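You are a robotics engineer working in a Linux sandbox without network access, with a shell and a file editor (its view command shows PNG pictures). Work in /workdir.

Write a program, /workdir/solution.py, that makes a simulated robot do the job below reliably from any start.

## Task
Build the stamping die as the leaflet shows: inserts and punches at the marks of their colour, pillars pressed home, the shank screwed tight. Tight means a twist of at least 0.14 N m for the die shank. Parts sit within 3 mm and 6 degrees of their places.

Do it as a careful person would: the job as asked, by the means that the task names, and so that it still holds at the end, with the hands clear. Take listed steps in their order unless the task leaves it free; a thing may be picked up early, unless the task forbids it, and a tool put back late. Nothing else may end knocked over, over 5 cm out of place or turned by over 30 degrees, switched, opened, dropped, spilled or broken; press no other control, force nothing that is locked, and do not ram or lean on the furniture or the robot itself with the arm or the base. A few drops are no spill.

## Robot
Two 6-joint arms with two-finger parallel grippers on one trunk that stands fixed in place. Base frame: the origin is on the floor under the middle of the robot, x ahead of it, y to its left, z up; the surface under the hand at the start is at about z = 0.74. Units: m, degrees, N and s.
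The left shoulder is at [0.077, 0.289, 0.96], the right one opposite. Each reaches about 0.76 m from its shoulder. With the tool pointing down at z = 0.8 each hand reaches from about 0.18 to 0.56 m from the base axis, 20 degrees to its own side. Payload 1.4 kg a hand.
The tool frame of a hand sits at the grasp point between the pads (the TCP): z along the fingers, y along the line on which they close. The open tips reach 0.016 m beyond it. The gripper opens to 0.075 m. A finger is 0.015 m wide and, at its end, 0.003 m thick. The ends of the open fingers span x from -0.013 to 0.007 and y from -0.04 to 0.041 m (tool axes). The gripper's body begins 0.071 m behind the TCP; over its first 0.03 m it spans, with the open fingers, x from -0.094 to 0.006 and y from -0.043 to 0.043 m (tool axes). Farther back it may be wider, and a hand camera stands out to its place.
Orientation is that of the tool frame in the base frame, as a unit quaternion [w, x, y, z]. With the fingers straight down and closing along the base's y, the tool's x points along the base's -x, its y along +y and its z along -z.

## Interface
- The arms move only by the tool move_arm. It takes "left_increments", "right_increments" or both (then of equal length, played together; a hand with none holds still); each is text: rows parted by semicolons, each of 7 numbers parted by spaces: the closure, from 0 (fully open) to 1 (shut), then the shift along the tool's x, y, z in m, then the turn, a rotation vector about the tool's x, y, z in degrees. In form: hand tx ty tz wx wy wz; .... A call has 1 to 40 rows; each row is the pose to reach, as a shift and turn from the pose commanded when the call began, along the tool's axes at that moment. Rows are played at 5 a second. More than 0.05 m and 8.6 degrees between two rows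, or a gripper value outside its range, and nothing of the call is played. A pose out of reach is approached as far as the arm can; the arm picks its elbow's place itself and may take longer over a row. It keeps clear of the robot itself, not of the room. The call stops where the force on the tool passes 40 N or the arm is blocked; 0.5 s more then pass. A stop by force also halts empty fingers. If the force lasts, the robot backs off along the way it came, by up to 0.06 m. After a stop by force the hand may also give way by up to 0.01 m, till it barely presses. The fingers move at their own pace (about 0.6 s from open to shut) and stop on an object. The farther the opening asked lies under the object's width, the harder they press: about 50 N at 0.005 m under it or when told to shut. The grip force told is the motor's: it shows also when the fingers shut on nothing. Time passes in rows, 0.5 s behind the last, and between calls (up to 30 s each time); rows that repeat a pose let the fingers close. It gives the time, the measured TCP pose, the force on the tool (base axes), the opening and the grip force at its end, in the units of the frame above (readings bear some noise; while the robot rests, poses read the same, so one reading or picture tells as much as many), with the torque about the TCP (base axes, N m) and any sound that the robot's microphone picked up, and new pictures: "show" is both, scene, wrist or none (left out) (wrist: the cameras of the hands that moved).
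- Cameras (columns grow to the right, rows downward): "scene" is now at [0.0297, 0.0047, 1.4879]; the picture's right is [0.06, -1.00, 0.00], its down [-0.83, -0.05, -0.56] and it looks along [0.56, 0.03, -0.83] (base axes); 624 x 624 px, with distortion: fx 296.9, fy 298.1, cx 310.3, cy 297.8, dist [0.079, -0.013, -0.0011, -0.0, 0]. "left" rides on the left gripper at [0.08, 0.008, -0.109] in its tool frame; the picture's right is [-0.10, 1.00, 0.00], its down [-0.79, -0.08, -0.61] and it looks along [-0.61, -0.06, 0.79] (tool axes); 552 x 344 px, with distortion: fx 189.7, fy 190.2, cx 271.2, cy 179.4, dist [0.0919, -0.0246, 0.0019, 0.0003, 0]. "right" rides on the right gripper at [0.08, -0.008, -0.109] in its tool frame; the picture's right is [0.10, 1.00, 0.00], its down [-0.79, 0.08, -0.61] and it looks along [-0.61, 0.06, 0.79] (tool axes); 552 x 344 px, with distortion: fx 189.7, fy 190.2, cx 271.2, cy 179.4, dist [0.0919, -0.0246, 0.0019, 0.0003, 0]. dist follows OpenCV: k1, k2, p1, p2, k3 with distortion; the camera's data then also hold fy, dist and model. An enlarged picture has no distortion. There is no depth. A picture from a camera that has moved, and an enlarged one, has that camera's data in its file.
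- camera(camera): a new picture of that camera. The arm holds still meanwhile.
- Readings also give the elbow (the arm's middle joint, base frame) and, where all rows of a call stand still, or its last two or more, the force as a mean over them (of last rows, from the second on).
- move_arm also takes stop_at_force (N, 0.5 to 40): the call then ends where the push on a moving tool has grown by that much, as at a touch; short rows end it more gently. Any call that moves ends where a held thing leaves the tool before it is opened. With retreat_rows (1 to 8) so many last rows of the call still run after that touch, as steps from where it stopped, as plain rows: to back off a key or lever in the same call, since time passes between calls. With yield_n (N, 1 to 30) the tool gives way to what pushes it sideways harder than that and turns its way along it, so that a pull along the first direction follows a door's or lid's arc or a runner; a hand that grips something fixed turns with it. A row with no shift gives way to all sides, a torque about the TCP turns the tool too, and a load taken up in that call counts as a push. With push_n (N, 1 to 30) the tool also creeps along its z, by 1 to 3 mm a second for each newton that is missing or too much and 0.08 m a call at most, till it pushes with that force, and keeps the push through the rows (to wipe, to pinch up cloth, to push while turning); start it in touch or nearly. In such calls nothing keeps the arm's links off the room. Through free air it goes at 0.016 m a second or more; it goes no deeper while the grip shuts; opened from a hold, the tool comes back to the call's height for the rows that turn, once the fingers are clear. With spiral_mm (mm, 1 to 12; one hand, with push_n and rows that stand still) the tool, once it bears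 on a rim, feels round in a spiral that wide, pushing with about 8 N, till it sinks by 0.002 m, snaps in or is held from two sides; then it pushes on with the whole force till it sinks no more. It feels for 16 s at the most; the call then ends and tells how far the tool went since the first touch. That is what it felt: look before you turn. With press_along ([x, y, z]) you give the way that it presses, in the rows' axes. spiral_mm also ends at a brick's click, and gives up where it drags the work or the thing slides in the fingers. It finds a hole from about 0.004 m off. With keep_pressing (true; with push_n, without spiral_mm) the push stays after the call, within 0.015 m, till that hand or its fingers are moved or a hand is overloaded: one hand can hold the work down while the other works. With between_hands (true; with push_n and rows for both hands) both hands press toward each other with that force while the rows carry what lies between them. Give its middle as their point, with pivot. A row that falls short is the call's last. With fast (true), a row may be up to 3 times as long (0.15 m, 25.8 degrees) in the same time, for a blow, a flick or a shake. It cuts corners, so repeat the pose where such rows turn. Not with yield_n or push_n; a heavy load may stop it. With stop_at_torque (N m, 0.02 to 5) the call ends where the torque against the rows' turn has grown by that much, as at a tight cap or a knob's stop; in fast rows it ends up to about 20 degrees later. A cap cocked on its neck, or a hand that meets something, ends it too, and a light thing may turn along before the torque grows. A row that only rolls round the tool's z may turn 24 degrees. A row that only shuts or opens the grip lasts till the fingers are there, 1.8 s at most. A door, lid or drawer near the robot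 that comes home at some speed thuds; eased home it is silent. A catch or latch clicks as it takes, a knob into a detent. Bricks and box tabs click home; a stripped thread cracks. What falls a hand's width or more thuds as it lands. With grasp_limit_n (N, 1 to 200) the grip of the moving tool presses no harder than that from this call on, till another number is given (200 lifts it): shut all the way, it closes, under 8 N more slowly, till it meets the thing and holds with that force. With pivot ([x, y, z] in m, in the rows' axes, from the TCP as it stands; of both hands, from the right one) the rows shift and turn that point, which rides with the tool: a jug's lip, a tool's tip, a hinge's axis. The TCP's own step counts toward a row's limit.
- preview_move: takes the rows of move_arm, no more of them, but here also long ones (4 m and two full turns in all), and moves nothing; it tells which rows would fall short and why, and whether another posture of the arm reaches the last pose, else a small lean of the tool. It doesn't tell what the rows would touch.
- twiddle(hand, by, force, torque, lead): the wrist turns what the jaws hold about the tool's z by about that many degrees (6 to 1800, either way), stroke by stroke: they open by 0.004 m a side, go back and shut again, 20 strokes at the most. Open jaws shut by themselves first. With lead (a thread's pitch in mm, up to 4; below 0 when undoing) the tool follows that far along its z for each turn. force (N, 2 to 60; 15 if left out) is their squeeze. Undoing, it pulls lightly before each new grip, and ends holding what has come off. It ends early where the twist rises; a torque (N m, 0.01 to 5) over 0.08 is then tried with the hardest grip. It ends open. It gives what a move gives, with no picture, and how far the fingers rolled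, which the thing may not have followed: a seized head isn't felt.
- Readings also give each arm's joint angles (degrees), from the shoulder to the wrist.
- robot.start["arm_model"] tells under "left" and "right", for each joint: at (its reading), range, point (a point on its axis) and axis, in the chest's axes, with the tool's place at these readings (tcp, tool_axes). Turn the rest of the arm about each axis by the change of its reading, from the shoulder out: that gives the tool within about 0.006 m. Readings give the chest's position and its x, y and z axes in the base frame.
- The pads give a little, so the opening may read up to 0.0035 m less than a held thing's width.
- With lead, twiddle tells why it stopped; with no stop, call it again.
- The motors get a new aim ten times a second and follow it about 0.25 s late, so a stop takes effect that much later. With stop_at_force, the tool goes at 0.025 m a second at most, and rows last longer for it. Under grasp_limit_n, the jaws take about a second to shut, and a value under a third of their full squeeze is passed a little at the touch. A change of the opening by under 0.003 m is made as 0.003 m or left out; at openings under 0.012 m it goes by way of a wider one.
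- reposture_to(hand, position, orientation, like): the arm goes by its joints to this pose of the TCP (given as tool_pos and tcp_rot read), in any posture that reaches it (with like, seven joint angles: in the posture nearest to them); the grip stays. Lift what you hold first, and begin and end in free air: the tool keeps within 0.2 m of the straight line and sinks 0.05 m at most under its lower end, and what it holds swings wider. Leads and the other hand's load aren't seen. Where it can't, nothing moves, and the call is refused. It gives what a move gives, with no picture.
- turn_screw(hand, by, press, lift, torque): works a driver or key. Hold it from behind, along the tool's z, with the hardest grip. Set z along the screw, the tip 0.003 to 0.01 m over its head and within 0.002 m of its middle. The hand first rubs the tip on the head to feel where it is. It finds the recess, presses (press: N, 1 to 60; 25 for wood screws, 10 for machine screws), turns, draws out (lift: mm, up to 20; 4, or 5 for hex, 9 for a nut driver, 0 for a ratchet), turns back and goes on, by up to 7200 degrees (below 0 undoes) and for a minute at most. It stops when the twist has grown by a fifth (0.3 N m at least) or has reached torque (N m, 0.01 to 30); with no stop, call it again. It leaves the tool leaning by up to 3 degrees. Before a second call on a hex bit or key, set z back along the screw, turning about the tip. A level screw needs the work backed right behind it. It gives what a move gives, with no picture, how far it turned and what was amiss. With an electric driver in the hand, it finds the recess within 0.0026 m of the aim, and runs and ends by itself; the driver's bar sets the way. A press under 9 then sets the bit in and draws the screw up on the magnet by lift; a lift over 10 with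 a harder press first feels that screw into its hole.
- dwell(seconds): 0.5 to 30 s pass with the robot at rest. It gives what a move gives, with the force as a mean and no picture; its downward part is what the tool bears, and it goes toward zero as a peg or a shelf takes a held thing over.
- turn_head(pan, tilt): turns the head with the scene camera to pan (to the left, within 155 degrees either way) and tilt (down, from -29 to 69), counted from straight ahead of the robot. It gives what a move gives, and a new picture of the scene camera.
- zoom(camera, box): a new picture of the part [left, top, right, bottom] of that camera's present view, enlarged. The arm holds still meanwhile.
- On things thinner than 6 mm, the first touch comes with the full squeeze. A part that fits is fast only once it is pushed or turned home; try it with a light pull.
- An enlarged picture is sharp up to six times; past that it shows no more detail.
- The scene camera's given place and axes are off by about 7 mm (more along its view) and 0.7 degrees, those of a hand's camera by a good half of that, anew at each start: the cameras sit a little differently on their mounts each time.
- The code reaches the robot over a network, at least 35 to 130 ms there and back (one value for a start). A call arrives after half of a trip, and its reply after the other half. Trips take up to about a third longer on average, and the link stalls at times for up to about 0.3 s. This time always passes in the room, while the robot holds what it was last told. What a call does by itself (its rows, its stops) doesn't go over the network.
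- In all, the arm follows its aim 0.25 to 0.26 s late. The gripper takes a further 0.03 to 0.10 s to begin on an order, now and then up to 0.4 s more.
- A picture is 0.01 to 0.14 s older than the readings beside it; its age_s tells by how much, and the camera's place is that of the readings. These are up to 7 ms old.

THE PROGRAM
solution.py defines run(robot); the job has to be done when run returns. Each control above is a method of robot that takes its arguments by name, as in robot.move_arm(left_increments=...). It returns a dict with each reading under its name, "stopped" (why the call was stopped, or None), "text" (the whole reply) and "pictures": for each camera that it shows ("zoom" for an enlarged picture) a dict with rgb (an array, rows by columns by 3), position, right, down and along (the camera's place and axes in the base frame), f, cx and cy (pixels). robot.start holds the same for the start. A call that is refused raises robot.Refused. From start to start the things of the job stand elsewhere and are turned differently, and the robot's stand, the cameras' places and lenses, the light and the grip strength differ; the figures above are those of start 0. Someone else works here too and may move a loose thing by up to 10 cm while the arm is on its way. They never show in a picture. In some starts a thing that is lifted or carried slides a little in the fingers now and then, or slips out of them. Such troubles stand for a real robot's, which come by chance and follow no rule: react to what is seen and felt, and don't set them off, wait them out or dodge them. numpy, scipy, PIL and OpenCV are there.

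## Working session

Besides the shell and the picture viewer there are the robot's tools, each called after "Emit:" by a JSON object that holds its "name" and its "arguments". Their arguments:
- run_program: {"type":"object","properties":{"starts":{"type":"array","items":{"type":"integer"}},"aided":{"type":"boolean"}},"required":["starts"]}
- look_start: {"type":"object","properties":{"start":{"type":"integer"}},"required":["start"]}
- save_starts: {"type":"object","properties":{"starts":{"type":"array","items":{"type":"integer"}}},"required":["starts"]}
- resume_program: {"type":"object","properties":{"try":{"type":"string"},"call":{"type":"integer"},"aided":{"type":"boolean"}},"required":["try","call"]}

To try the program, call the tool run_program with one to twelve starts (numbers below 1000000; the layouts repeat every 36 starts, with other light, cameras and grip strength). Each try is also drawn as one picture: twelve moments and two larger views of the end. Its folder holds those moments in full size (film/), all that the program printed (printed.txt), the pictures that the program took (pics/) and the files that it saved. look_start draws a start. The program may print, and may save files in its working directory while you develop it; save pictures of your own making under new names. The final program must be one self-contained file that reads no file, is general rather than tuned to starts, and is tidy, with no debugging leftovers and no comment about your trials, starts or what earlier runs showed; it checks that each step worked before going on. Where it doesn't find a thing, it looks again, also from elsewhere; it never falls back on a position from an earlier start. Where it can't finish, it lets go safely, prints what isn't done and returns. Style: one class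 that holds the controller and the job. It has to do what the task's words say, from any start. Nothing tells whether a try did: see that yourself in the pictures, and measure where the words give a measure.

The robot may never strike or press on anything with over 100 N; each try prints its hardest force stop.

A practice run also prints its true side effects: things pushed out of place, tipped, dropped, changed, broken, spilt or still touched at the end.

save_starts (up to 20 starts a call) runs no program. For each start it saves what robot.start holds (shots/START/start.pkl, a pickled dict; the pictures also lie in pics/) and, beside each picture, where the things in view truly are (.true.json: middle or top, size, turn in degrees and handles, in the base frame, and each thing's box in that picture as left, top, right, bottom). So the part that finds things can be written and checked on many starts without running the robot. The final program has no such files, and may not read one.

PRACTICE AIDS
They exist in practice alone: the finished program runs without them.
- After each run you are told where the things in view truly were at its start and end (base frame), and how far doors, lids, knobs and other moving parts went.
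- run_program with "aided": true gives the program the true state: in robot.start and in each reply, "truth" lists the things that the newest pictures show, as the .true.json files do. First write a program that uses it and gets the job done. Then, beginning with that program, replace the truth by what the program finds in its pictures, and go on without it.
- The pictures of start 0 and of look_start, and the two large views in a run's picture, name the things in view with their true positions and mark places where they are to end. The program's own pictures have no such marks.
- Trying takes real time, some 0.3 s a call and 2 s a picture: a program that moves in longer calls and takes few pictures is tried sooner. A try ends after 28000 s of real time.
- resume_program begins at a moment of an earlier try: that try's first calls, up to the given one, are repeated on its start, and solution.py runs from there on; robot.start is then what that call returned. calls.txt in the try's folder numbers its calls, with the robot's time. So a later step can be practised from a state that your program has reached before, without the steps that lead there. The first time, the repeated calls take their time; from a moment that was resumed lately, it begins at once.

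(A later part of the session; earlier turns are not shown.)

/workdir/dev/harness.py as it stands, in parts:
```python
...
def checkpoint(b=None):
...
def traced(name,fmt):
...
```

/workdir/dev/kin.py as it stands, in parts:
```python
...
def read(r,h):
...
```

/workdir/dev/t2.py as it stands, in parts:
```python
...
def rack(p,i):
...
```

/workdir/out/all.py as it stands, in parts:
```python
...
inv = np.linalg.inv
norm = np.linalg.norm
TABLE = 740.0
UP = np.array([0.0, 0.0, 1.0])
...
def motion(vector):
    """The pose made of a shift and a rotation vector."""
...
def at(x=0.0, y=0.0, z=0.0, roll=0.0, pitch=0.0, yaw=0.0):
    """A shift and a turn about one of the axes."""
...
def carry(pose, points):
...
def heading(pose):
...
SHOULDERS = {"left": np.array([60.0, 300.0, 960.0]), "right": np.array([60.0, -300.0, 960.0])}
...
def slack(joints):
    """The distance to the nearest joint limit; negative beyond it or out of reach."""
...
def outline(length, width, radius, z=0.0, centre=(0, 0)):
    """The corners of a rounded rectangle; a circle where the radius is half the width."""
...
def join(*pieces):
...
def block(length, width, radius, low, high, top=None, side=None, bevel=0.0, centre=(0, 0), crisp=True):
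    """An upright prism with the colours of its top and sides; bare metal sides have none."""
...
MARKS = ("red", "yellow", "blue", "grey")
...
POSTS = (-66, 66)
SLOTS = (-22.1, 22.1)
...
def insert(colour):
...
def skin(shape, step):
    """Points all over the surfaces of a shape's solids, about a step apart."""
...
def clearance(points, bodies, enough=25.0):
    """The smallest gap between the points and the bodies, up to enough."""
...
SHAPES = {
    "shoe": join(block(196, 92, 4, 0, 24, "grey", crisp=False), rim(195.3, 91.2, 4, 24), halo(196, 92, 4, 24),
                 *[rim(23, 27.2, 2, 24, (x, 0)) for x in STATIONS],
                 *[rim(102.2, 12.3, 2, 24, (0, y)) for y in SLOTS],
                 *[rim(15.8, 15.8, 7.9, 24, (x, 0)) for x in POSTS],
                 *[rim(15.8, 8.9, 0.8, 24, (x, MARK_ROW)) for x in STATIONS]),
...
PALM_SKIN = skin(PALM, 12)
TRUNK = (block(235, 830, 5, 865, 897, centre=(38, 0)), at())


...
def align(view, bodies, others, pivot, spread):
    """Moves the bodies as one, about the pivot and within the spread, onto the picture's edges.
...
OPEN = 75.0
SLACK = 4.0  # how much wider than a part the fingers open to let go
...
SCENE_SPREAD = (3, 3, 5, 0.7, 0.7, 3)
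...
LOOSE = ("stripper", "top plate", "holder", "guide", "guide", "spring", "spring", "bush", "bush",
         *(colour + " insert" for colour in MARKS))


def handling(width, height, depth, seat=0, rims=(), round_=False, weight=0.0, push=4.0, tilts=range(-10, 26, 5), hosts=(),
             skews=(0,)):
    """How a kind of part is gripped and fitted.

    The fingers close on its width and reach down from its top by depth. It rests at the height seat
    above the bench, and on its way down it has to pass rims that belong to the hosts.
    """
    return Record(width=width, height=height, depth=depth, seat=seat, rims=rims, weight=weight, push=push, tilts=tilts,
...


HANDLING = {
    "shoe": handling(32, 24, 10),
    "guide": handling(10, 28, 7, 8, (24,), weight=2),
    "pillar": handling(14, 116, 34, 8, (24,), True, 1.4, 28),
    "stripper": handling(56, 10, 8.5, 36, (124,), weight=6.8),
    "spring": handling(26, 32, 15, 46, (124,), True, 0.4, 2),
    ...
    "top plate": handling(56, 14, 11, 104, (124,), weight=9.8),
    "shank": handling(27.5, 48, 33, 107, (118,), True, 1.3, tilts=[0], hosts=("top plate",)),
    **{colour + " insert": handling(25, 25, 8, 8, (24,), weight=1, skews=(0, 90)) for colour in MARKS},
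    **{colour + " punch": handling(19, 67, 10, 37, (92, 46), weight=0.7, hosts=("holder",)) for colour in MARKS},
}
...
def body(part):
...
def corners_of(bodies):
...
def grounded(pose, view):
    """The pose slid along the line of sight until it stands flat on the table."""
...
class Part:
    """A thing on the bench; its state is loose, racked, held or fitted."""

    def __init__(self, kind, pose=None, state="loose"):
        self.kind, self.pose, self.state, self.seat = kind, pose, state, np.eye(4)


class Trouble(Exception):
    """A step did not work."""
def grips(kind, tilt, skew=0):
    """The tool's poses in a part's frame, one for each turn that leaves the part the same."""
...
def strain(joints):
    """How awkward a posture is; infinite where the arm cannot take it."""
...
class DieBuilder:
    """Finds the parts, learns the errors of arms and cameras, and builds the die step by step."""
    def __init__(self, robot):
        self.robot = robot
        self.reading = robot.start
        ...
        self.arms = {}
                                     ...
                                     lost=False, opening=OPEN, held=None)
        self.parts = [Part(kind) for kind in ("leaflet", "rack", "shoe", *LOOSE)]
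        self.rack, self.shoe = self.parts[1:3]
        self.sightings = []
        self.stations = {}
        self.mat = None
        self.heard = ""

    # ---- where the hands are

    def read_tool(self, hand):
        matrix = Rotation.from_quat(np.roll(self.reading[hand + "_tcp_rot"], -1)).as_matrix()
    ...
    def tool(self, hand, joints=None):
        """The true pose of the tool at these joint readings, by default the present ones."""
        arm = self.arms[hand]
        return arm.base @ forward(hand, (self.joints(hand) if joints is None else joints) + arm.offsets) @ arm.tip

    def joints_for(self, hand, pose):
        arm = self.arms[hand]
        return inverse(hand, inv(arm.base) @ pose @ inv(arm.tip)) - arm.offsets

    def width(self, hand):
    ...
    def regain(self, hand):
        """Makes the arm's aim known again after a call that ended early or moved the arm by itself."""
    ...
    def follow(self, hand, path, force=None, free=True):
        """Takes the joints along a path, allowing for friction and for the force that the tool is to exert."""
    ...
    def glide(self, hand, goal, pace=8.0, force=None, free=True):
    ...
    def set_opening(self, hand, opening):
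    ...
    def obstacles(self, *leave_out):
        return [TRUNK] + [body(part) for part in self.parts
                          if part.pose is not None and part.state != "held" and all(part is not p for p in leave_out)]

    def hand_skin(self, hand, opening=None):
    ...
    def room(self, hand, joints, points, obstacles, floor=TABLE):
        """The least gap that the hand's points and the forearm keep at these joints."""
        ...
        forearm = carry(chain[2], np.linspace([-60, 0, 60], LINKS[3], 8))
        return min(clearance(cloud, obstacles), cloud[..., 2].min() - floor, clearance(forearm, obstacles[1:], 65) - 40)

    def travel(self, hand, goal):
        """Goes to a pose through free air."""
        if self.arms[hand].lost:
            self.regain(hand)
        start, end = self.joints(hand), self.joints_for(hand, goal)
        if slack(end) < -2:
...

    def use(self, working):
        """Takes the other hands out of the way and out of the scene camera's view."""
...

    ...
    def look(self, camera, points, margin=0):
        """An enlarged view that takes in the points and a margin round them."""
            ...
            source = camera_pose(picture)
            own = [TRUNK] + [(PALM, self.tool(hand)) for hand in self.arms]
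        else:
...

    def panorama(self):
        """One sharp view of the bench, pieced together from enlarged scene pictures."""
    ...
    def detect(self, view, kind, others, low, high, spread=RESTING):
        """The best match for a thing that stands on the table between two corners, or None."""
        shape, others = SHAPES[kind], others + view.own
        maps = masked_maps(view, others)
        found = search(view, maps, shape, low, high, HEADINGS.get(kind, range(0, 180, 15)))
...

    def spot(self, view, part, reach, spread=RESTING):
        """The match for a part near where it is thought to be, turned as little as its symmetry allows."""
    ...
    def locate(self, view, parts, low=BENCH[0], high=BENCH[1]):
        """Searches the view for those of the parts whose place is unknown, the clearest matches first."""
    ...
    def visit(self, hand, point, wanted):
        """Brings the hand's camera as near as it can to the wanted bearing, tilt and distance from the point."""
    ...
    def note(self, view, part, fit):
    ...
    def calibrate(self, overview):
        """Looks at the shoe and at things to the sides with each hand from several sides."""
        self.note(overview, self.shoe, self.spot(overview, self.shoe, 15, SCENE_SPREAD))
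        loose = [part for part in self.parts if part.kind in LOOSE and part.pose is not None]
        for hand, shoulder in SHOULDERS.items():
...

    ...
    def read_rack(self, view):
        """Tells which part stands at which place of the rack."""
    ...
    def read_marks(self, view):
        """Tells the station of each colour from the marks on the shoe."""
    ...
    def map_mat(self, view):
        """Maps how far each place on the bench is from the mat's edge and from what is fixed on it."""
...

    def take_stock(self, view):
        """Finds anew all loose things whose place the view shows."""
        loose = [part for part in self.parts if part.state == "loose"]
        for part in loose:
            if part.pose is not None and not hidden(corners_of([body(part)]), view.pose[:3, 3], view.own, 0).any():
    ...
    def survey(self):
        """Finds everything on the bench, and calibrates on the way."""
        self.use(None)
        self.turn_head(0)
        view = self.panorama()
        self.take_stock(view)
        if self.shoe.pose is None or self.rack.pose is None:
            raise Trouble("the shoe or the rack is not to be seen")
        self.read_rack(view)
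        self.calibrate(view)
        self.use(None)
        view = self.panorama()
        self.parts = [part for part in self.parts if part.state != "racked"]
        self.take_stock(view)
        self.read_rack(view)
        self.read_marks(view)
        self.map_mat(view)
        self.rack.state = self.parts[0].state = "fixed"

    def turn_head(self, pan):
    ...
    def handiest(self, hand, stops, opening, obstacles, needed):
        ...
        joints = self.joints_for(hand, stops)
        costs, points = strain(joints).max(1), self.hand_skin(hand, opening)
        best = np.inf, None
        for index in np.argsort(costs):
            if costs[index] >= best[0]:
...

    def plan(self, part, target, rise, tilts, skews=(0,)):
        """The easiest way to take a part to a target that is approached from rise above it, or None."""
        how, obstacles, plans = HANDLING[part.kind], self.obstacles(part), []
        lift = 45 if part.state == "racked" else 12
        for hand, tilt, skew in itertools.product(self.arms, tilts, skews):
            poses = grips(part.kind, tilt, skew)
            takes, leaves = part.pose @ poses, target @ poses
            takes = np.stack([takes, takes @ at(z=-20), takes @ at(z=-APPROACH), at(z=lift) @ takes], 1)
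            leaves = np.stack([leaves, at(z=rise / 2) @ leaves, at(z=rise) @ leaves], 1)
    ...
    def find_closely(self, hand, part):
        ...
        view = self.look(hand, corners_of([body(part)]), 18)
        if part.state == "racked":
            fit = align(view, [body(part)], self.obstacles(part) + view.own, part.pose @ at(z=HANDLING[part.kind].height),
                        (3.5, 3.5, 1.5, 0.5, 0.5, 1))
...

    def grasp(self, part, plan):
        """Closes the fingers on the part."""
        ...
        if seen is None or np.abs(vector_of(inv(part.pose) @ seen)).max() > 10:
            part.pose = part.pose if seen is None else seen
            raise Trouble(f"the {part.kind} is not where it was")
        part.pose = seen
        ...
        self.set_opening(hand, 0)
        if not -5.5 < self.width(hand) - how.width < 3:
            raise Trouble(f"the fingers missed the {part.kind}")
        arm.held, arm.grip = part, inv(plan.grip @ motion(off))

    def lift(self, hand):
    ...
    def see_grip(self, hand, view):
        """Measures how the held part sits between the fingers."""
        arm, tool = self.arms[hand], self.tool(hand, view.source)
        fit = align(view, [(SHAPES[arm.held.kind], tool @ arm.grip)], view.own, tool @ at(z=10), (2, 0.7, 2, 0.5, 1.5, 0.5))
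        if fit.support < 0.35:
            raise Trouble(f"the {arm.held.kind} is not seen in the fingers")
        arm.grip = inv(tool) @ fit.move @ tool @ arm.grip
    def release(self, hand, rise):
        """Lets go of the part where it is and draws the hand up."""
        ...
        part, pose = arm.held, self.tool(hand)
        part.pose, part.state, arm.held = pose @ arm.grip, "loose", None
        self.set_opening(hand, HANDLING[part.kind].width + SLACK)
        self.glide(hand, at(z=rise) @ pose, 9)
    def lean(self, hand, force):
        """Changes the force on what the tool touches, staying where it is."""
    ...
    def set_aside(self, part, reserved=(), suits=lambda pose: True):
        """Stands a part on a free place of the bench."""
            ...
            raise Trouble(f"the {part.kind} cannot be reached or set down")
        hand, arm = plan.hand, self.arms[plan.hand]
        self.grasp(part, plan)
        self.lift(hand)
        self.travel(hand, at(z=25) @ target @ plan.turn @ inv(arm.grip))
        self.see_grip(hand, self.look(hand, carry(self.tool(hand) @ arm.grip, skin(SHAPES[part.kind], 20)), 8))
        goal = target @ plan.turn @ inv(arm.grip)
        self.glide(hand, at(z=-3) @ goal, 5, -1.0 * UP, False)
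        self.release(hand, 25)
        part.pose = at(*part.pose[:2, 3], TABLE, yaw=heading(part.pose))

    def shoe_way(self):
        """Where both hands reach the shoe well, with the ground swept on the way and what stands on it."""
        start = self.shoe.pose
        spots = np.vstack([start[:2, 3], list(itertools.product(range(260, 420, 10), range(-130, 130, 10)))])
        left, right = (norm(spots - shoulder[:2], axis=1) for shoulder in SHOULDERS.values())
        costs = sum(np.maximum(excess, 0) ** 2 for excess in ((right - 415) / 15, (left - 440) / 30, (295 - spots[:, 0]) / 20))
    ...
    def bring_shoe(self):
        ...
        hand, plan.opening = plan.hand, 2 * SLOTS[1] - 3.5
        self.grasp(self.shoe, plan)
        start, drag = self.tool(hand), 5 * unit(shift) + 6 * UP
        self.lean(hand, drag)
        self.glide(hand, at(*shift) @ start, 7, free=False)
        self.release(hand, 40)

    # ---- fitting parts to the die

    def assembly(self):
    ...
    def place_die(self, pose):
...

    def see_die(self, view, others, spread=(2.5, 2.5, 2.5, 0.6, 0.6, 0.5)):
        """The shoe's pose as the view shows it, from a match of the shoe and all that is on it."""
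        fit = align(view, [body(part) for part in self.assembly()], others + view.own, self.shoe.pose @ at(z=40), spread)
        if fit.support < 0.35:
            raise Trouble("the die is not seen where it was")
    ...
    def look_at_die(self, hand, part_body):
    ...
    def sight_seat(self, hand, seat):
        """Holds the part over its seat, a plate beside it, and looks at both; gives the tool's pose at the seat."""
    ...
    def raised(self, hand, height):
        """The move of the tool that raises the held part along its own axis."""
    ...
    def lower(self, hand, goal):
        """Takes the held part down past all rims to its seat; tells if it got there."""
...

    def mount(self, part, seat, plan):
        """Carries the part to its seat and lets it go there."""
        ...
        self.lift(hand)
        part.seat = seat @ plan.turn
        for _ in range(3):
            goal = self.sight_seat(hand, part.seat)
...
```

```bash
cd /workdir; cp -r src out/src_ctx6; python3 - <<'E'
import re
def sub(f,a,b,n=1):
    s=open(f).read(); assert a in s,(f,a); open(f,'w').write(s.replace(a,b) if n==0 else s.replace(a,b,n))
sub('src/b_shapes.py','''TRUNK = (block(235, 830, 5, 865, 897, centre=(38, 0)), at())
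''','''CROSSBAR = block(235, 830, 5, 865, 897, centre=(38, 0)), at()
TRUNK = join(block(245, 910, 5, 835, 897, centre=(42, 0)),
             *[block(140, 140, 70, 880, 1000, centre=shoulder[:2]) for shoulder in SHOULDERS.values()]), at()
''')
sub('src/e_look.py','own = [TRUNK] +','own = [CROSSBAR] +')
d='src/d_robot.py'
sub(d,'''def handling(width, height, depth, seat=0, rims=(), round_=False, weight=0.0, push=4.0, tilts=range(-10, 26, 5), hosts=(),
             skews=(0,)):
    """How a kind of part is gripped and fitted.

    The fingers close on its width and reach down from its top by depth. It rests at the height seat
    above the bench, and on its way down it has to pass rims that belong to the hosts.
    """''','''def handling(width, height, depth, seat=0, rims=(), round_=False, weight=0.0, push=4.0, tilts=range(-10, 26, 5), skews=(0,)):
    """How a kind of part is gripped and fitted.

    The fingers close on its width and reach down from its top by depth. It rests at the height seat
    above the bench, and on its way down it has to pass rims at the given heights.
    """''')
sub(d,''', hosts=("top plate",))''',')')
sub(d,''', hosts=("holder",))''',')')
sub(d,'True, 1.4, 28)','True, 1.4, 18)')
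sub(d,'''         *(colour + " insert" for colour in MARKS))
''','''         *(colour + " insert" for colour in MARKS))
ORDER = (*(colour + " insert" for colour in MARKS), "guide", "guide", "pillar", "pillar", "stripper", "spring", "spring",
         "bush", "bush", "holder", *(colour + " punch" for colour in MARKS), "top plate", "shank")
''')
sub(d,'''    """A thing on the bench; its state is loose, racked, held or fitted."""

    def __init__(self, kind, pose=None, state="loose"):
        self.kind, self.pose, self.state, self.seat = kind, pose, state, np.eye(4)
''','''    """A thing on the bench; its state is fixed, loose, racked, stuck short of its seat, or fitted."""

    def __init__(self, kind, pose=None, state="loose"):
        self.kind, self.pose, self.state, self.seat = kind, pose, state, np.eye(4)

    def draw(self):
        """How far it has to go straight up to come free."""
        return {"racked": 45, "stuck": HANDLING[self.kind].rise}.get(self.state, 12)
''')
sub(d,'''        self.heard = ""

    # ---- where''','''        self.heard = ""
        self.failures = 0
        self.random = np.random.default_rng(0)

    # ---- where''')
sub(d,'''        return [TRUNK] + [body(part) for part in self.parts
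                          if part.pose is not None and part.state != "held" and all(part is not p for p in leave_out)]
''','''        """The bodies of all things whose place is known, but for those in the hands."""
        leave_out += tuple(arm.held for arm in self.arms.values())
        return [body(part) for part in self.parts if part.pose is not None and part not in leave_out]
''')
sub(d,'''        return min(clearance(cloud, obstacles), cloud[..., 2].min() - floor, clearance(forearm, obstacles[1:], 65) - 40)''',
'''        return min(clearance(cloud, obstacles + [TRUNK]), cloud[..., 2].min() - floor, clearance(forearm, obstacles, 65) - 40)''')
sub(d,'''        if self.arms[hand].lost:
            self.regain(hand)
        start, end''','''        start, end''')
sub(d,'''    def use(self, working):''','''    def withdraw(self, hand):
        """Draws the hand straight up until it is clear of everything, as far as the arm reaches."""
        points, obstacles = self.hand_skin(hand), self.obstacles()
        poses = at(z=np.arange(20, 150, 10)) @ self.tool(hand)
        goal = None
        for pose, joints in zip(poses, self.joints_for(hand, poses)):
            if slack(joints) < 0:
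                break
            goal = pose
            if self.room(hand, joints, points, obstacles) > 14:
                break
        if goal is not None:
            self.glide(hand, goal, free=False)

    def use(self, working):''')
e='src/e_look.py'
sub(e,'''        shape, others = SHAPES[kind], others + view.own
''','''        shape, others = SHAPES[kind], others + view.own
''')
sub(e,'''    def take_stock(self, view):
        """Finds anew all loose things whose place the view shows."""
        loose = [part for part in self.parts if part.state == "loose"]
''','''    def seek(self, parts):
        """Looks for missing parts with the hands' cameras, first where the scene camera cannot see."""
        behind = self.shoe.pose[:2, 3] + (110, 0)
        for place in [(175, y) for y in range(-480, 760, 200)] + [behind + (0, y) for y in (-90, 90)]:
            if all(part.pose is not None for part in parts):
                break
            hand = "left" if place[1] > 0 else "right"
            self.use(hand)
            if self.visit(hand, np.r_[place, TABLE], (0, 0, 280)):
                view = self.look(hand, outline(200, 320, 0, TABLE, place))
                self.locate(view, parts, np.subtract(place, (70, 130)), np.add(place, (70, 130)))

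    def take_stock(self, view):
        """Finds anew all loose things whose place the view shows."""
        loose = [part for part in self.parts if part.state == "loose" and part is not self.shoe]
''')
sub(e,'''        self.use(None)
        self.turn_head(0)
        view = self.panorama()
        self.take_stock(view)
        if self.shoe.pose is None or self.rack.pose is None:
            raise Trouble("the shoe or the rack is not to be seen")
        self.read_rack(view)
        self.calibrate(view)
        self.use(None)
        view = self.panorama()
        self.parts = [part for part in self.parts if part.state != "racked"]
        self.take_stock(view)
        self.read_rack(view)
        self.read_marks(view)
        self.map_mat(view)
        self.rack.state = self.parts[0].state = "fixed"
''','''        self.turn_head(self.random.uniform(-4, 4) * self.failures)
        self.calibrate(self.overlook())
        view = self.overlook()
        if self.read_marks(view) < 0.5:
            raise Trouble("the marks on the shoe cannot be read")
        self.map_mat(view)
        self.seek(self.parts)

    def overlook(self):
        """Finds all that the scene camera shows, from scratch."""
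        self.use(None)
        view = self.panorama()
        self.parts = [part for part in self.parts if part.state != "racked"]
        for part in self.parts:
            part.pose = None
        self.locate(view, self.parts)
        if self.shoe.pose is None or self.rack.pose is None:
            raise Trouble("the shoe or the rack is not to be seen")
        self.read_rack(view)
        return view
''')
sub(d,'''        self.parts = [Part(kind) for kind in ("leaflet", "rack", "shoe", *LOOSE)]
''','''        self.parts = [Part("leaflet", state="fixed"), Part("rack", state="fixed"), *(Part(kind) for kind in ("shoe", *LOOSE))]
''')
sub(e,'''        self.note(overview, self.shoe, self.spot(overview, self.shoe, 15, SCENE_SPREAD))
''','''        self.sightings = []
        self.note(overview, self.shoe, self.spot(overview, self.shoe, 15, SCENE_SPREAD))
''')
f='src/f_handle.py'
sub(f,'''        costs, points = strain(joints).max(1), self.hand_skin(hand, opening)
        best = np.inf, None
''','''        costs = strain(joints).max(1) + self.failures * self.random.random(len(stops))  # a new try goes another way
        points, best = self.hand_skin(hand, opening), (np.inf, None)
''')
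sub(f,'''        lift = 45 if part.state == "racked" else 12
''','')
sub(f,'at(z=lift) @ takes]','at(z=part.draw()) @ takes]')
sub(f,'''        if part.state == "racked":
            fit = align(''','''        if part.state != "loose":
            fit = align(''')
sub(f,'''            part.pose = part.pose if seen is None else seen
''','''            if part.state == "loose" and part is not self.shoe:
                part.pose = seen
''')
sub(f,'''        arm = self.arms[hand]
        part, start = arm.held, self.tool(hand)
        rise = 45 if part.state == "racked" else 12
        part.state = "held"
        self.glide(hand, at(z=rise) @ start, 6, HANDLING[part.kind].weight * UP)
''','''        part = self.arms[hand].held
        self.glide(hand, at(z=part.draw()) @ self.tool(hand), 6, HANDLING[part.kind].weight * UP)
''')
sub(f,'''        if not -5.5 < self.width(hand) - how.width < 3:
            raise''','''        if not self.holds(hand, part):
            raise''')
sub(f,'''    def grasp(self, part, plan):''','''    def holds(self, hand, part):
        return -5.5 < self.width(hand) - HANDLING[part.kind].width < 3

    def grasp(self, part, plan):''')
sub(f,'''        fit = align(view, [(SHAPES[arm.held.kind], tool @ arm.grip)], view.own, tool @ at(z=10), (2, 0.7, 2, 0.5, 1.5, 0.5))
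        if fit.support < 0.35:
''','''        steady, slid = (align(view, [(SHAPES[arm.held.kind], tool @ arm.grip)], view.own, tool @ at(z=10), spread)
                        for spread in ((2, 0.7, 2, 0.5, 1.5, 0.5), (5, 0.7, 5, 0.5, 8, 0.5)))
        fit = slid if slid.support > steady.support + 0.06 else steady
        if fit.support < 0.35:
''')
sub(f,'''        part.pose, part.state, arm.held = pose @ arm.grip, "loose", None
''','''        part.pose, arm.held = pose @ arm.grip, None
''')
sub(f,'''        hand, arm = plan.hand, self.arms[plan.hand]
        self.grasp(part, plan)
        self.lift(hand)
        self.travel(hand, at(z=25) @ target @ plan.turn @ inv(arm.grip))
        self.see_grip(hand, self.look(hand, carry(self.tool(hand) @ arm.grip, skin(SHAPES[part.kind], 20)), 8))
        goal = target @ plan.turn @ inv(arm.grip)
        self.glide(hand, at(z=-3) @ goal, 5, -1.0 * UP, False)
        self.release(hand, 25)
        part.pose = at(*part.pose[:2, 3], TABLE, yaw=heading(part.pose))
''','''        hand, arm = plan.hand, self.arms[plan.hand]
        self.grasp(part, plan)
        self.lift(hand)
        self.travel(hand, at(z=25) @ target @ plan.turn @ inv(arm.grip))
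        self.see_grip(hand, self.look(hand, corners_of([(SHAPES[part.kind], self.tool(hand) @ arm.grip)]), 8))
        self.set_down(hand, target @ plan.turn)

    def set_down(self, hand, target):
        """Lowers the held part from just above the target until it stands, and lets go."""
        arm = self.arms[hand]
        part = arm.held
        self.glide(hand, at(z=-3) @ target @ inv(arm.grip), 5, -1.0 * UP, False)
        self.release(hand, max(HANDLING[part.kind].depth + 10, 25))
        part.pose = at(*part.pose[:2, 3], target[2, 3], yaw=heading(part.pose))
''')
sub(f,'''        self.release(hand, 40)
''','''        self.release(hand, 40)
        self.review()
''')
g='src/g_job.py'
s=open(g).read(); s=s[:s.index('    def mount(self')]
s+='''    def press(self, hand):
        """Pushes the held part onto its seat; a pillar harder and harder until it snaps in."""
        kind = self.arms[hand].held.kind
        for more in (0, 5, 10, 15):
            self.lean(hand, -(HANDLING[kind].push + more) * UP)
            if kind != "pillar" or "snap" in self.heard:
                return True
        return False

    def mount(self, part, seat, plan):
        """Carries the part to its seat and lets it go there."""
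        hand, how = plan.hand, HANDLING[part.kind]
        self.grasp(part, plan)
        self.lift(hand)
        part.seat, self.heard = seat @ plan.turn, ""
        for _ in range(3):
            goal = self.sight_seat(hand, part.seat)
            if self.lower(hand, goal) and self.press(hand):
                break
            self.glide(hand, goal @ self.raised(hand, how.rise), force=how.weight * UP, free=False)
        else:
            raise Trouble(f"the {part.kind} does not go in")
        part.state = "fitted"
        self.release(hand, min(how.rise, 45))
        part.pose = self.shoe.pose @ part.seat

    def inspect(self, hand, part):
        """How far a fitted part stands above its seat, or None if it is not seen there."""
        self.set_opening(hand, OPEN)
        view = self.look_at_die(hand, body(part))
        shoe = self.see_die(view, [body(part)], part)
        others = [(SHAPES[other.kind], shoe @ other.seat) for other in self.assembly() if other is not part]
        pose = shoe @ part.seat
        fit = align(view, [(SHAPES[part.kind], pose)], others + view.own, pose, (0.5, 0.5, 3, 0.4, 0.4, 0.4))
        return (fit.move @ pose - pose)[2, 3] if fit.support > 0.35 else None

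    def seat_for(self, kind):
        """Where the next part of a kind belongs, in the shoe's frame."""
        fitted = sum(part.kind == kind for part in self.assembly())
        if kind == "guide":
            return at(0, SLOTS[fitted], HANDLING[kind].seat)
        return at(POSTS[fitted] if ORDER.count(kind) == 2 else self.stations.get(kind.split()[0], 0), 0, HANDLING[kind].seat)

    def next_part(self, kind):
        """The nearest part of a kind that is not fitted yet."""
        spares = [part for part in self.parts if part.kind == kind and part.state != "fitted"]
        if all(part.pose is None for part in spares):
            self.seek(spares)
        spares = [part for part in spares if part.pose is not None]
        if not spares:
            raise Trouble(f"no {kind} is to be found")
        return min(spares, key=lambda part: norm(part.pose[:3, 3] - self.shoe.pose[:3, 3]))

    def fit_part(self, count):
        """Fits the part that has this many before it in the leaflet's order."""
        if len(self.assembly()) > count + 1:
            return
        kind = ORDER[count]
        how, seat, part = HANDLING[kind], self.seat_for(kind), self.next_part(kind)

        def way_from(source):
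            return self.plan(source, self.shoe.pose @ seat, how.rise, how.tilts, how.skews[:1], part)

        plan = way_from(part)
        if plan is None and part.state == "loose":
            self.set_aside(part, suits=lambda pose: way_from(Part(kind, pose)))
            plan = way_from(part)
        if plan is None:
            raise Trouble(f"there is no way to take the {kind} to its seat")
        self.mount(part, seat, plan)
        gap = self.inspect(plan.hand, part)
        if kind not in ("pillar", "shank") and gap is not None and gap > 3.2:
            part.state, part.pose = "stuck", at(z=gap) @ part.pose
            raise Trouble(f"the {kind} stands {gap:.0f} mm above its seat")

    # ---- screwing the shank

    def stroke(self, hand, shank):
        """Joints, 2 degrees apart, for the longest clockwise turn that the hand can make round the shank."""
        yaws = np.arange(0, -720, -2)
        joints = self.joints_for(hand, shank.pose @ at(z=2, yaw=yaws) @ grips("shank", 0)[0])
        limits = np.flatnonzero(slack(joints) < 6)
        longest = np.diff(limits).argmax()
        path = joints[limits[longest] + 1:limits[longest + 1]]
        if len(path) < 30:
            raise Trouble("the shank is out of reach")
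        return path

    def twist(self, hand):
        return self.reading[hand + "_torque"][2]

    def turn_shank(self, hand, shank, path):
        """Grips the shank, turns it through one stroke and lets go; tells if it came tight."""
        self.follow(hand, path[1:7:2])
        idle = [self.twist(hand)]
        self.set_opening(hand, 0)
        if not self.holds(hand, shank):
            raise Trouble("the fingers missed the shank")
        place, loads = 5, [0.0]
        while place < len(path) - 1 and max(loads[-1] - 0.18, min(loads[-4:])) < 0.22:
            step = min(9 if loads[-1] < 0.08 else 1, len(path) - 1 - place)
            place += step
            self.follow(hand, path[place:place - step:-3][::-1], -3 * UP, False)
            loads.append(self.twist(hand) - np.median(idle[-5:]))
            if loads[-1] < 0.08:
                idle.append(self.twist(hand))
        self.lean(hand, np.zeros(3))
        self.set_opening(hand, 44)
        return max(loads[-1] - 0.18, min(loads[-4:])) >= 0.22

    def tighten(self):
        """Screws the shank down stroke by stroke until the twist has risen."""
        shank = next(part for part in self.parts if part.kind == "shank")
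        hand = min(self.arms, key=lambda hand: norm(shank.pose[:3, 3] - SHOULDERS[hand]))
        self.use(hand)
        path = self.stroke(hand, shank)
        self.travel(hand, at(z=40) @ self.tool(hand, path[len(path) // 6]))
        self.inspect(hand, shank)
        path = self.stroke(hand, shank)
        self.arms[hand].opening = 44
        self.glide(hand, self.tool(hand, path[len(path) // 6]))
        self.follow(hand, path[len(path) // 6::-3])
        for _ in range(1 + 900 // len(path)):
            if self.turn_shank(hand, shank, path):
                break
            self.follow(hand, path[::-3])
        else:
            raise Trouble("the shank does not come tight")
        self.withdraw(hand)
        gap = self.inspect(hand, shank)
        if gap is not None and gap > 3.2:
            raise Trouble("the shank is not screwed down")

'''
s=s.replace('''    def see_die(self, view, others, spread=(2.5, 2.5, 2.5, 0.6, 0.6, 0.5)):
        """The shoe's pose as the view shows it, from a match of the shoe and all that is on it."""
        fit = align(view, [body(part) for part in self.assembly()], others + view.own, self.shoe.pose @ at(z=40), spread)
''','''    def see_die(self, view, others, leave_out=None):
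        """The shoe's pose as the view shows it, from a match of the shoe and all that is on it."""
        bodies = [body(part) for part in self.assembly() if part is not leave_out]
        fit = align(view, bodies, others + view.own, self.shoe.pose @ at(z=40), (2.5, 2.5, 2.5, 0.6, 0.6, 0.5))
''')
open(g,'w').write(s)
sub(f,'''    def plan(self, part, target, rise, tilts, skews=(0,)):''','''    def plan(self, part, target, rise, tilts, skews=(0,), *leave_out):''')
sub(f,'self.obstacles(part), []','self.obstacles(part, *leave_out), []')
open('src/h_run.py','w').write('''    # ---- the whole job

    def review(self):
        """Finds the die and all loose parts anew in the scene camera's view."""
        self.use(None)
        view = self.panorama()
        fit = align(view, [body(part) for part in self.assembly()], view.own, self.shoe.pose, SCENE_SPREAD)
        if fit.support > 0.5:
            self.place_die(grounded(fit.move @ self.shoe.pose, view))
        else:
            place = self.shoe.pose[:2, 3]
            fit = self.detect(view, "shoe", [], place - 130, place + 130, SCENE_SPREAD)
            if fit:
                self.place_die(grounded(fit.pose, view))
        self.take_stock(view)

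    def free_hands(self):
        """Puts back what the hands hold and takes them out of the way."""
        for hand, arm in self.arms.items():
            if arm.lost:
                self.regain(hand)
            part = arm.held
            if part and not self.holds(hand, part):
                arm.held, part.pose, part.state = None, None, "loose"
            elif part is self.shoe or part and (part.state == "fitted" or "snap" in self.heard):
                part.state = "loose" if part is self.shoe else "fitted"
                self.release(hand, 25)
            elif part:
                self.withdraw(hand)
                self.travel(hand, at(z=part.draw() + 8) @ part.pose @ inv(arm.grip))
                self.set_down(hand, part.pose)
            if arm.opening == 0:
                self.lean(hand, np.zeros(3))
                self.set_opening(hand, self.width(hand) + 2 * SLACK)
            if self.tool(hand)[2, 3] < TABLE + 200:
                self.withdraw(hand)
        self.use(None)

    def attempt(self, step, *arguments):
        """Does a step; after trouble it clears the hands, looks again and starts the step anew."""
        for self.failures in range(5):
            try:
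                if self.failures:
                    self.free_hands()
                    if self.mat is not None:
                        self.review()
                step(*arguments)
                return True
            except (Trouble, self.robot.Refused) as trouble:
                print(f"Trouble: {trouble}.")
        return False

    def build(self):
        steps = [("finding the parts", self.survey), ("placing the shoe", self.bring_shoe),
                 *[(kind, self.fit_part, count) for count, kind in enumerate(ORDER)], ("tightening the shank", self.tighten)]
        while steps and self.attempt(*steps[0][1:]):
            steps.pop(0)
        self.attempt(self.free_hands)
        print("Not done: " + ", ".join(step[0] for step in steps) if steps else "The die is built.")


def run(robot):
    DieBuilder(robot).build()
''')
sub(f,'''        self.grasp(self.shoe, plan)
''','''        self.grasp(self.shoe, plan)
''')
sub(f,'''        arm.held, arm.grip = part, inv(plan.grip @ motion(off))
''','''        arm.held, arm.grip, self.heard = part, inv(plan.grip @ motion(off)), ""
''')
sub(g,'''        part.seat, self.heard = seat @ plan.turn, ""
''','''        part.seat = seat @ plan.turn
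''')
E
cat >> dev/trace.py <<'E'
traced('press',lambda b,r,F,h:(r,repr(b.heard)))
traced('read_marks',lambda b,r,F,v:(r,b.stations))
traced('overlook',lambda b,r,F:([p.kind for p in b.parts if p.pose is None],[p.kind for p in b.parts if p.state=='racked']))
traced('review',lambda b,r,F:([p.kind for p in b.parts if p.pose is None],*fs(F[:1])))
traced('seek',lambda b,r,F,ps:([p.kind for p in ps if p.pose is None],len(F)))
traced('turn_shank',lambda b,r,F,h,s,p:(r,len(p),[round(d[h+'_torque'][2],2) for d in b.robot.log[-24:]]))
traced('free_hands',lambda b,r,F:())
traced('regain',lambda b,r,F,h:(h,b.arms[h].lost))
_att=DieBuilder.attempt
def _attempt(b,step,*a):
    r=_att(b,step,*a); tr('== STEP',step.__name__,*a,r,'fail',b.failures); checkpoint(); return r
DieBuilder.attempt=_attempt
E
cat > dev/cfg.py <<'E'
def main(b):
    b.build()
E
python3 -c "
import sys; sys.path.insert(0,'dev'); import harness"; grep -n "def run" out/all.py; python3 -m pyflakes out/all.py 2>&1 | head; nproc
```

```text
1553:def run(robot):
python3.13: No module named pyflakes
2
```

Emit:
{"name": "run_program", "arguments": {"starts": [1,2,3]}}

```text
start 1: the program ran to its end; ended at 1663 s after 862 calls; force stops 0; side effects: none; picture: runs/028_start1/film.png
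truly, at the start (base frame, m): die shoe middle [0.322, 0.267, 0.752], turned -132.0 degrees; strip guide middle [0.662, 0.494, 0.754], turned 152.0 degrees; die spring middle [0.409, -0.076, 0.756], turned 137.0 degrees; bronze bush middle [0.42, -0.208, 0.751], turned 131.0 degrees; strip guide middle [0.485, 0.233, 0.754], turned 100.0 degrees; die spring middle [0.562, -0.047, 0.756], turned -124.0 degrees; bronze bush middle [0.31, -0.103, 0.751], turned -151.0 degrees; pilot insert middle [0.276, 0.006, 0.752], turned 126.0 degrees; pilot punch middle [0.49, -0.132, 0.778], turned -90.0 degrees; slot insert middle [0.303, 0.081, 0.752], turned -50.0 degrees; slot punch middle [0.49, -0.049, 0.779], turned -90.0 degrees; form insert middle [0.562, -0.13, 0.752], turned -32.0 degrees; form punch middle [0.49, -0.174, 0.778], turned -90.0 degrees; parting insert middle [0.411, 0.04, 0.752], turned 51.0 degrees; parting punch middle [0.49, -0.09, 0.778], turned -90.0 degrees; stripper plate middle [0.249, 0.51, 0.745], turned -75.0 degrees
truly, at the end (base frame, m): die shoe middle [0.304, 0.052, 0.752], turned -132.0 degrees; strip guide middle [0.32, 0.037, 0.762], turned 48.0 degrees; die spring middle [0.347, 0.101, 0.802], turned 141.0 degrees; bronze bush middle [0.26, 0.003, 0.829], turned -167.0 degrees; strip guide middle [0.288, 0.067, 0.762], turned 48.0 degrees; die spring middle [0.259, 0.002, 0.802], turned -86.0 degrees; bronze bush middle [0.348, 0.101, 0.829], turned -153.0 degrees; pilot insert middle [0.33, 0.081, 0.76], turned -132.0 degrees; pilot punch middle [0.33, 0.081, 0.81], turned -132.0 degrees; slot insert middle [0.312, 0.062, 0.76], turned 48.0 degrees; slot punch middle [0.312, 0.061, 0.81], turned -133.0 degrees; form insert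 middle [0.295, 0.043, 0.76], turned 48.0 degrees; form punch middle [0.295, 0.042, 0.81], turned -132.0 degrees; parting insert middle [0.278, 0.024, 0.76], turned 48.0 degrees; parting punch middle [0.277, 0.023, 0.81], turned -133.0 degrees; stripper plate middle [0.303, 0.052, 0.781], turned 48.0 degrees
Trouble: the blue insert does not go in.
Trouble: the blue insert does not go in.
Trouble: the blue insert does not go in.
The die is built.
[862 t1663 f576] real 932 cpu 71

start 2: the program ran to its end; ended at 337 s after 100 calls; force stops 0; side effects: none; picture: runs/028_start2/film.png
truly, at the start (base frame, m): die shoe middle [0.394, -0.091, 0.752], turned -152.0 degrees; strip guide middle [0.367, 0.328, 0.754], turned 21.0 degrees; die spring middle [0.212, -0.097, 0.756], turned 116.0 degrees; bronze bush middle [0.534, -0.489, 0.751], turned -148.0 degrees; strip guide middle [0.517, 0.379, 0.754], turned 35.0 degrees; die spring middle [0.186, -0.377, 0.756], turned 72.0 degrees; bronze bush middle [0.361, -0.235, 0.751], turned -85.0 degrees; pilot insert middle [0.29, -0.342, 0.752], turned 110.0 degrees; pilot punch middle [0.44, -0.382, 0.778], turned -90.0 degrees; slot insert middle [0.174, -0.193, 0.752], turned -74.0 degrees; slot punch middle [0.44, -0.299, 0.779], turned -90.0 degrees; form insert middle [0.291, -0.29, 0.752], turned -144.0 degrees; form punch middle [0.44, -0.424, 0.778], turned -90.0 degrees; parting insert middle [0.236, -0.314, 0.752], turned 97.0 degrees; parting punch middle [0.44, -0.34, 0.778], turned -90.0 degrees; stripper plate middle [0.214, 0.161, 0.745], turned 72.0 degrees
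truly, at the end (base frame, m): die shoe middle [0.355, -0.042, 0.752], turned -153.0 degrees; strip guide middle [0.367, 0.328, 0.754], turned 21.0 degrees; die spring middle [0.212, -0.097, 0.756], turned 116.0 degrees; bronze bush middle [0.541, -0.426, 0.751], turned -159.0 degrees; strip guide middle [0.517, 0.379, 0.754], turned 35.0 degrees; die spring middle [0.186, -0.377, 0.756], turned 72.0 degrees; bronze bush middle [0.361, -0.235, 0.751], turned -85.0 degrees; pilot insert middle [0.39, -0.023, 0.76], turned -153.0 degrees; pilot punch middle [0.44, -0.382, 0.778], turned -90.0 degrees; slot insert middle [0.174, -0.193, 0.752], turned -74.0 degrees; slot punch middle [0.44, -0.299, 0.779], turned -90.0 degrees; form insert middle [0.291, -0.29, 0.752], turned -144.0 degrees; form punch middle [0.44, -0.424, 0.778], turned -90.0 degrees; parting insert middle [0.236, -0.314, 0.752], turned 97.0 degrees; parting punch middle [0.44, -0.34, 0.778], turned -90.0 degrees; stripper plate middle [0.214, 0.161, 0.745], turned 72.0 degrees
Trouble: the yellow insert cannot be reached or set down.
Trouble: the yellow insert cannot be reached or set down.
Trouble: the yellow insert cannot be reached or set down.
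Trouble: the yellow insert cannot be reached or set down.
Trouble: the yellow insert cannot be reached or set down.
Not done: yellow insert, blue insert, grey insert, guide, guide, pillar, pillar, stripper, spring, spring, bush, bush, holder, red punch, yellow punch, blue punch, grey punch, top plate, shank, tightening the shank
[100 t245 f398] real 430 cpu 320

start 3: the program ran to its end; ended at 863 s after 423 calls; force stops 0; side effects: none; picture: runs/028_start3/film.png
truly, at the start (base frame, m): die shoe middle [0.454, -0.01, 0.752], turned -83.0 degrees; strip guide middle [0.446, 0.175, 0.754], turned 155.0 degrees; die spring middle [0.626, -0.225, 0.756], turned 119.0 degrees; bronze bush middle [0.622, -0.336, 0.751], turned 124.0 degrees; strip guide middle [0.582, 0.358, 0.754], turned 50.0 degrees; die spring middle [0.277, -0.053, 0.756], turned 137.0 degrees; bronze bush middle [0.236, -0.373, 0.751], turned -6.0 degrees; pilot insert middle [0.268, -0.186, 0.752], turned 170.0 degrees; pilot punch middle [0.49, -0.332, 0.778], turned -90.0 degrees; slot insert middle [0.385, -0.161, 0.752], turned -89.0 degrees; slot punch middle [0.49, -0.249, 0.779], turned -90.0 degrees; form insert middle [0.287, -0.31, 0.752], turned 125.0 degrees; form punch middle [0.49, -0.374, 0.778], turned -90.0 degrees; parting insert middle [0.423, -0.223, 0.752], turned 49.0 degrees; parting punch middle [0.49, -0.29, 0.778], turned -90.0 degrees; stripper plate middle [0.296, 0.107, 0.745], turned -64.0 degrees
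truly, at the end (base frame, m): die shoe middle [0.366, 0.003, 0.752], turned -83.0 degrees; strip guide middle [0.446, 0.175, 0.754], turned 155.0 degrees; die spring middle [0.626, -0.225, 0.756], turned 119.0 degrees; bronze bush middle [0.622, -0.336, 0.751], turned 124.0 degrees; strip guide middle [0.582, 0.358, 0.754], turned 50.0 degrees; die spring middle [0.277, -0.053, 0.756], turned 137.0 degrees; bronze bush middle [0.236, -0.373, 0.751], turned -6.0 degrees; pilot insert middle [0.36, 0.042, 0.76], turned -83.0 degrees; pilot punch middle [0.49, -0.332, 0.778], turned -90.0 degrees; slot insert middle [0.364, 0.016, 0.76], turned -82.0 degrees; slot punch middle [0.49, -0.249, 0.779], turned -90.0 degrees; form insert middle [0.367, -0.01, 0.76], turned -83.0 degrees; form punch middle [0.49, -0.374, 0.778], turned -90.0 degrees; parting insert middle [0.403, -0.226, 0.752], turned 49.0 degrees; parting punch middle [0.49, -0.29, 0.778], turned -90.0 degrees; stripper plate middle [0.461, 0.262, 0.745], turned -5.0 degrees
Trouble: the red insert is not where it was.
Trouble: the grey insert does not go in.
Trouble: the grey insert does not go in.
Trouble: the grey insert does not go in.
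Trouble: the grey insert does not go in.
Trouble: the grey insert does not go in.
Not done: grey insert, guide, guide, pillar, pillar, stripper, spring, spring, bush, bush, holder, red punch, yellow punch, blue punch, grey punch, top plate, shank, tightening the shank
[423 t863 f524] real 417 cpu 68
```

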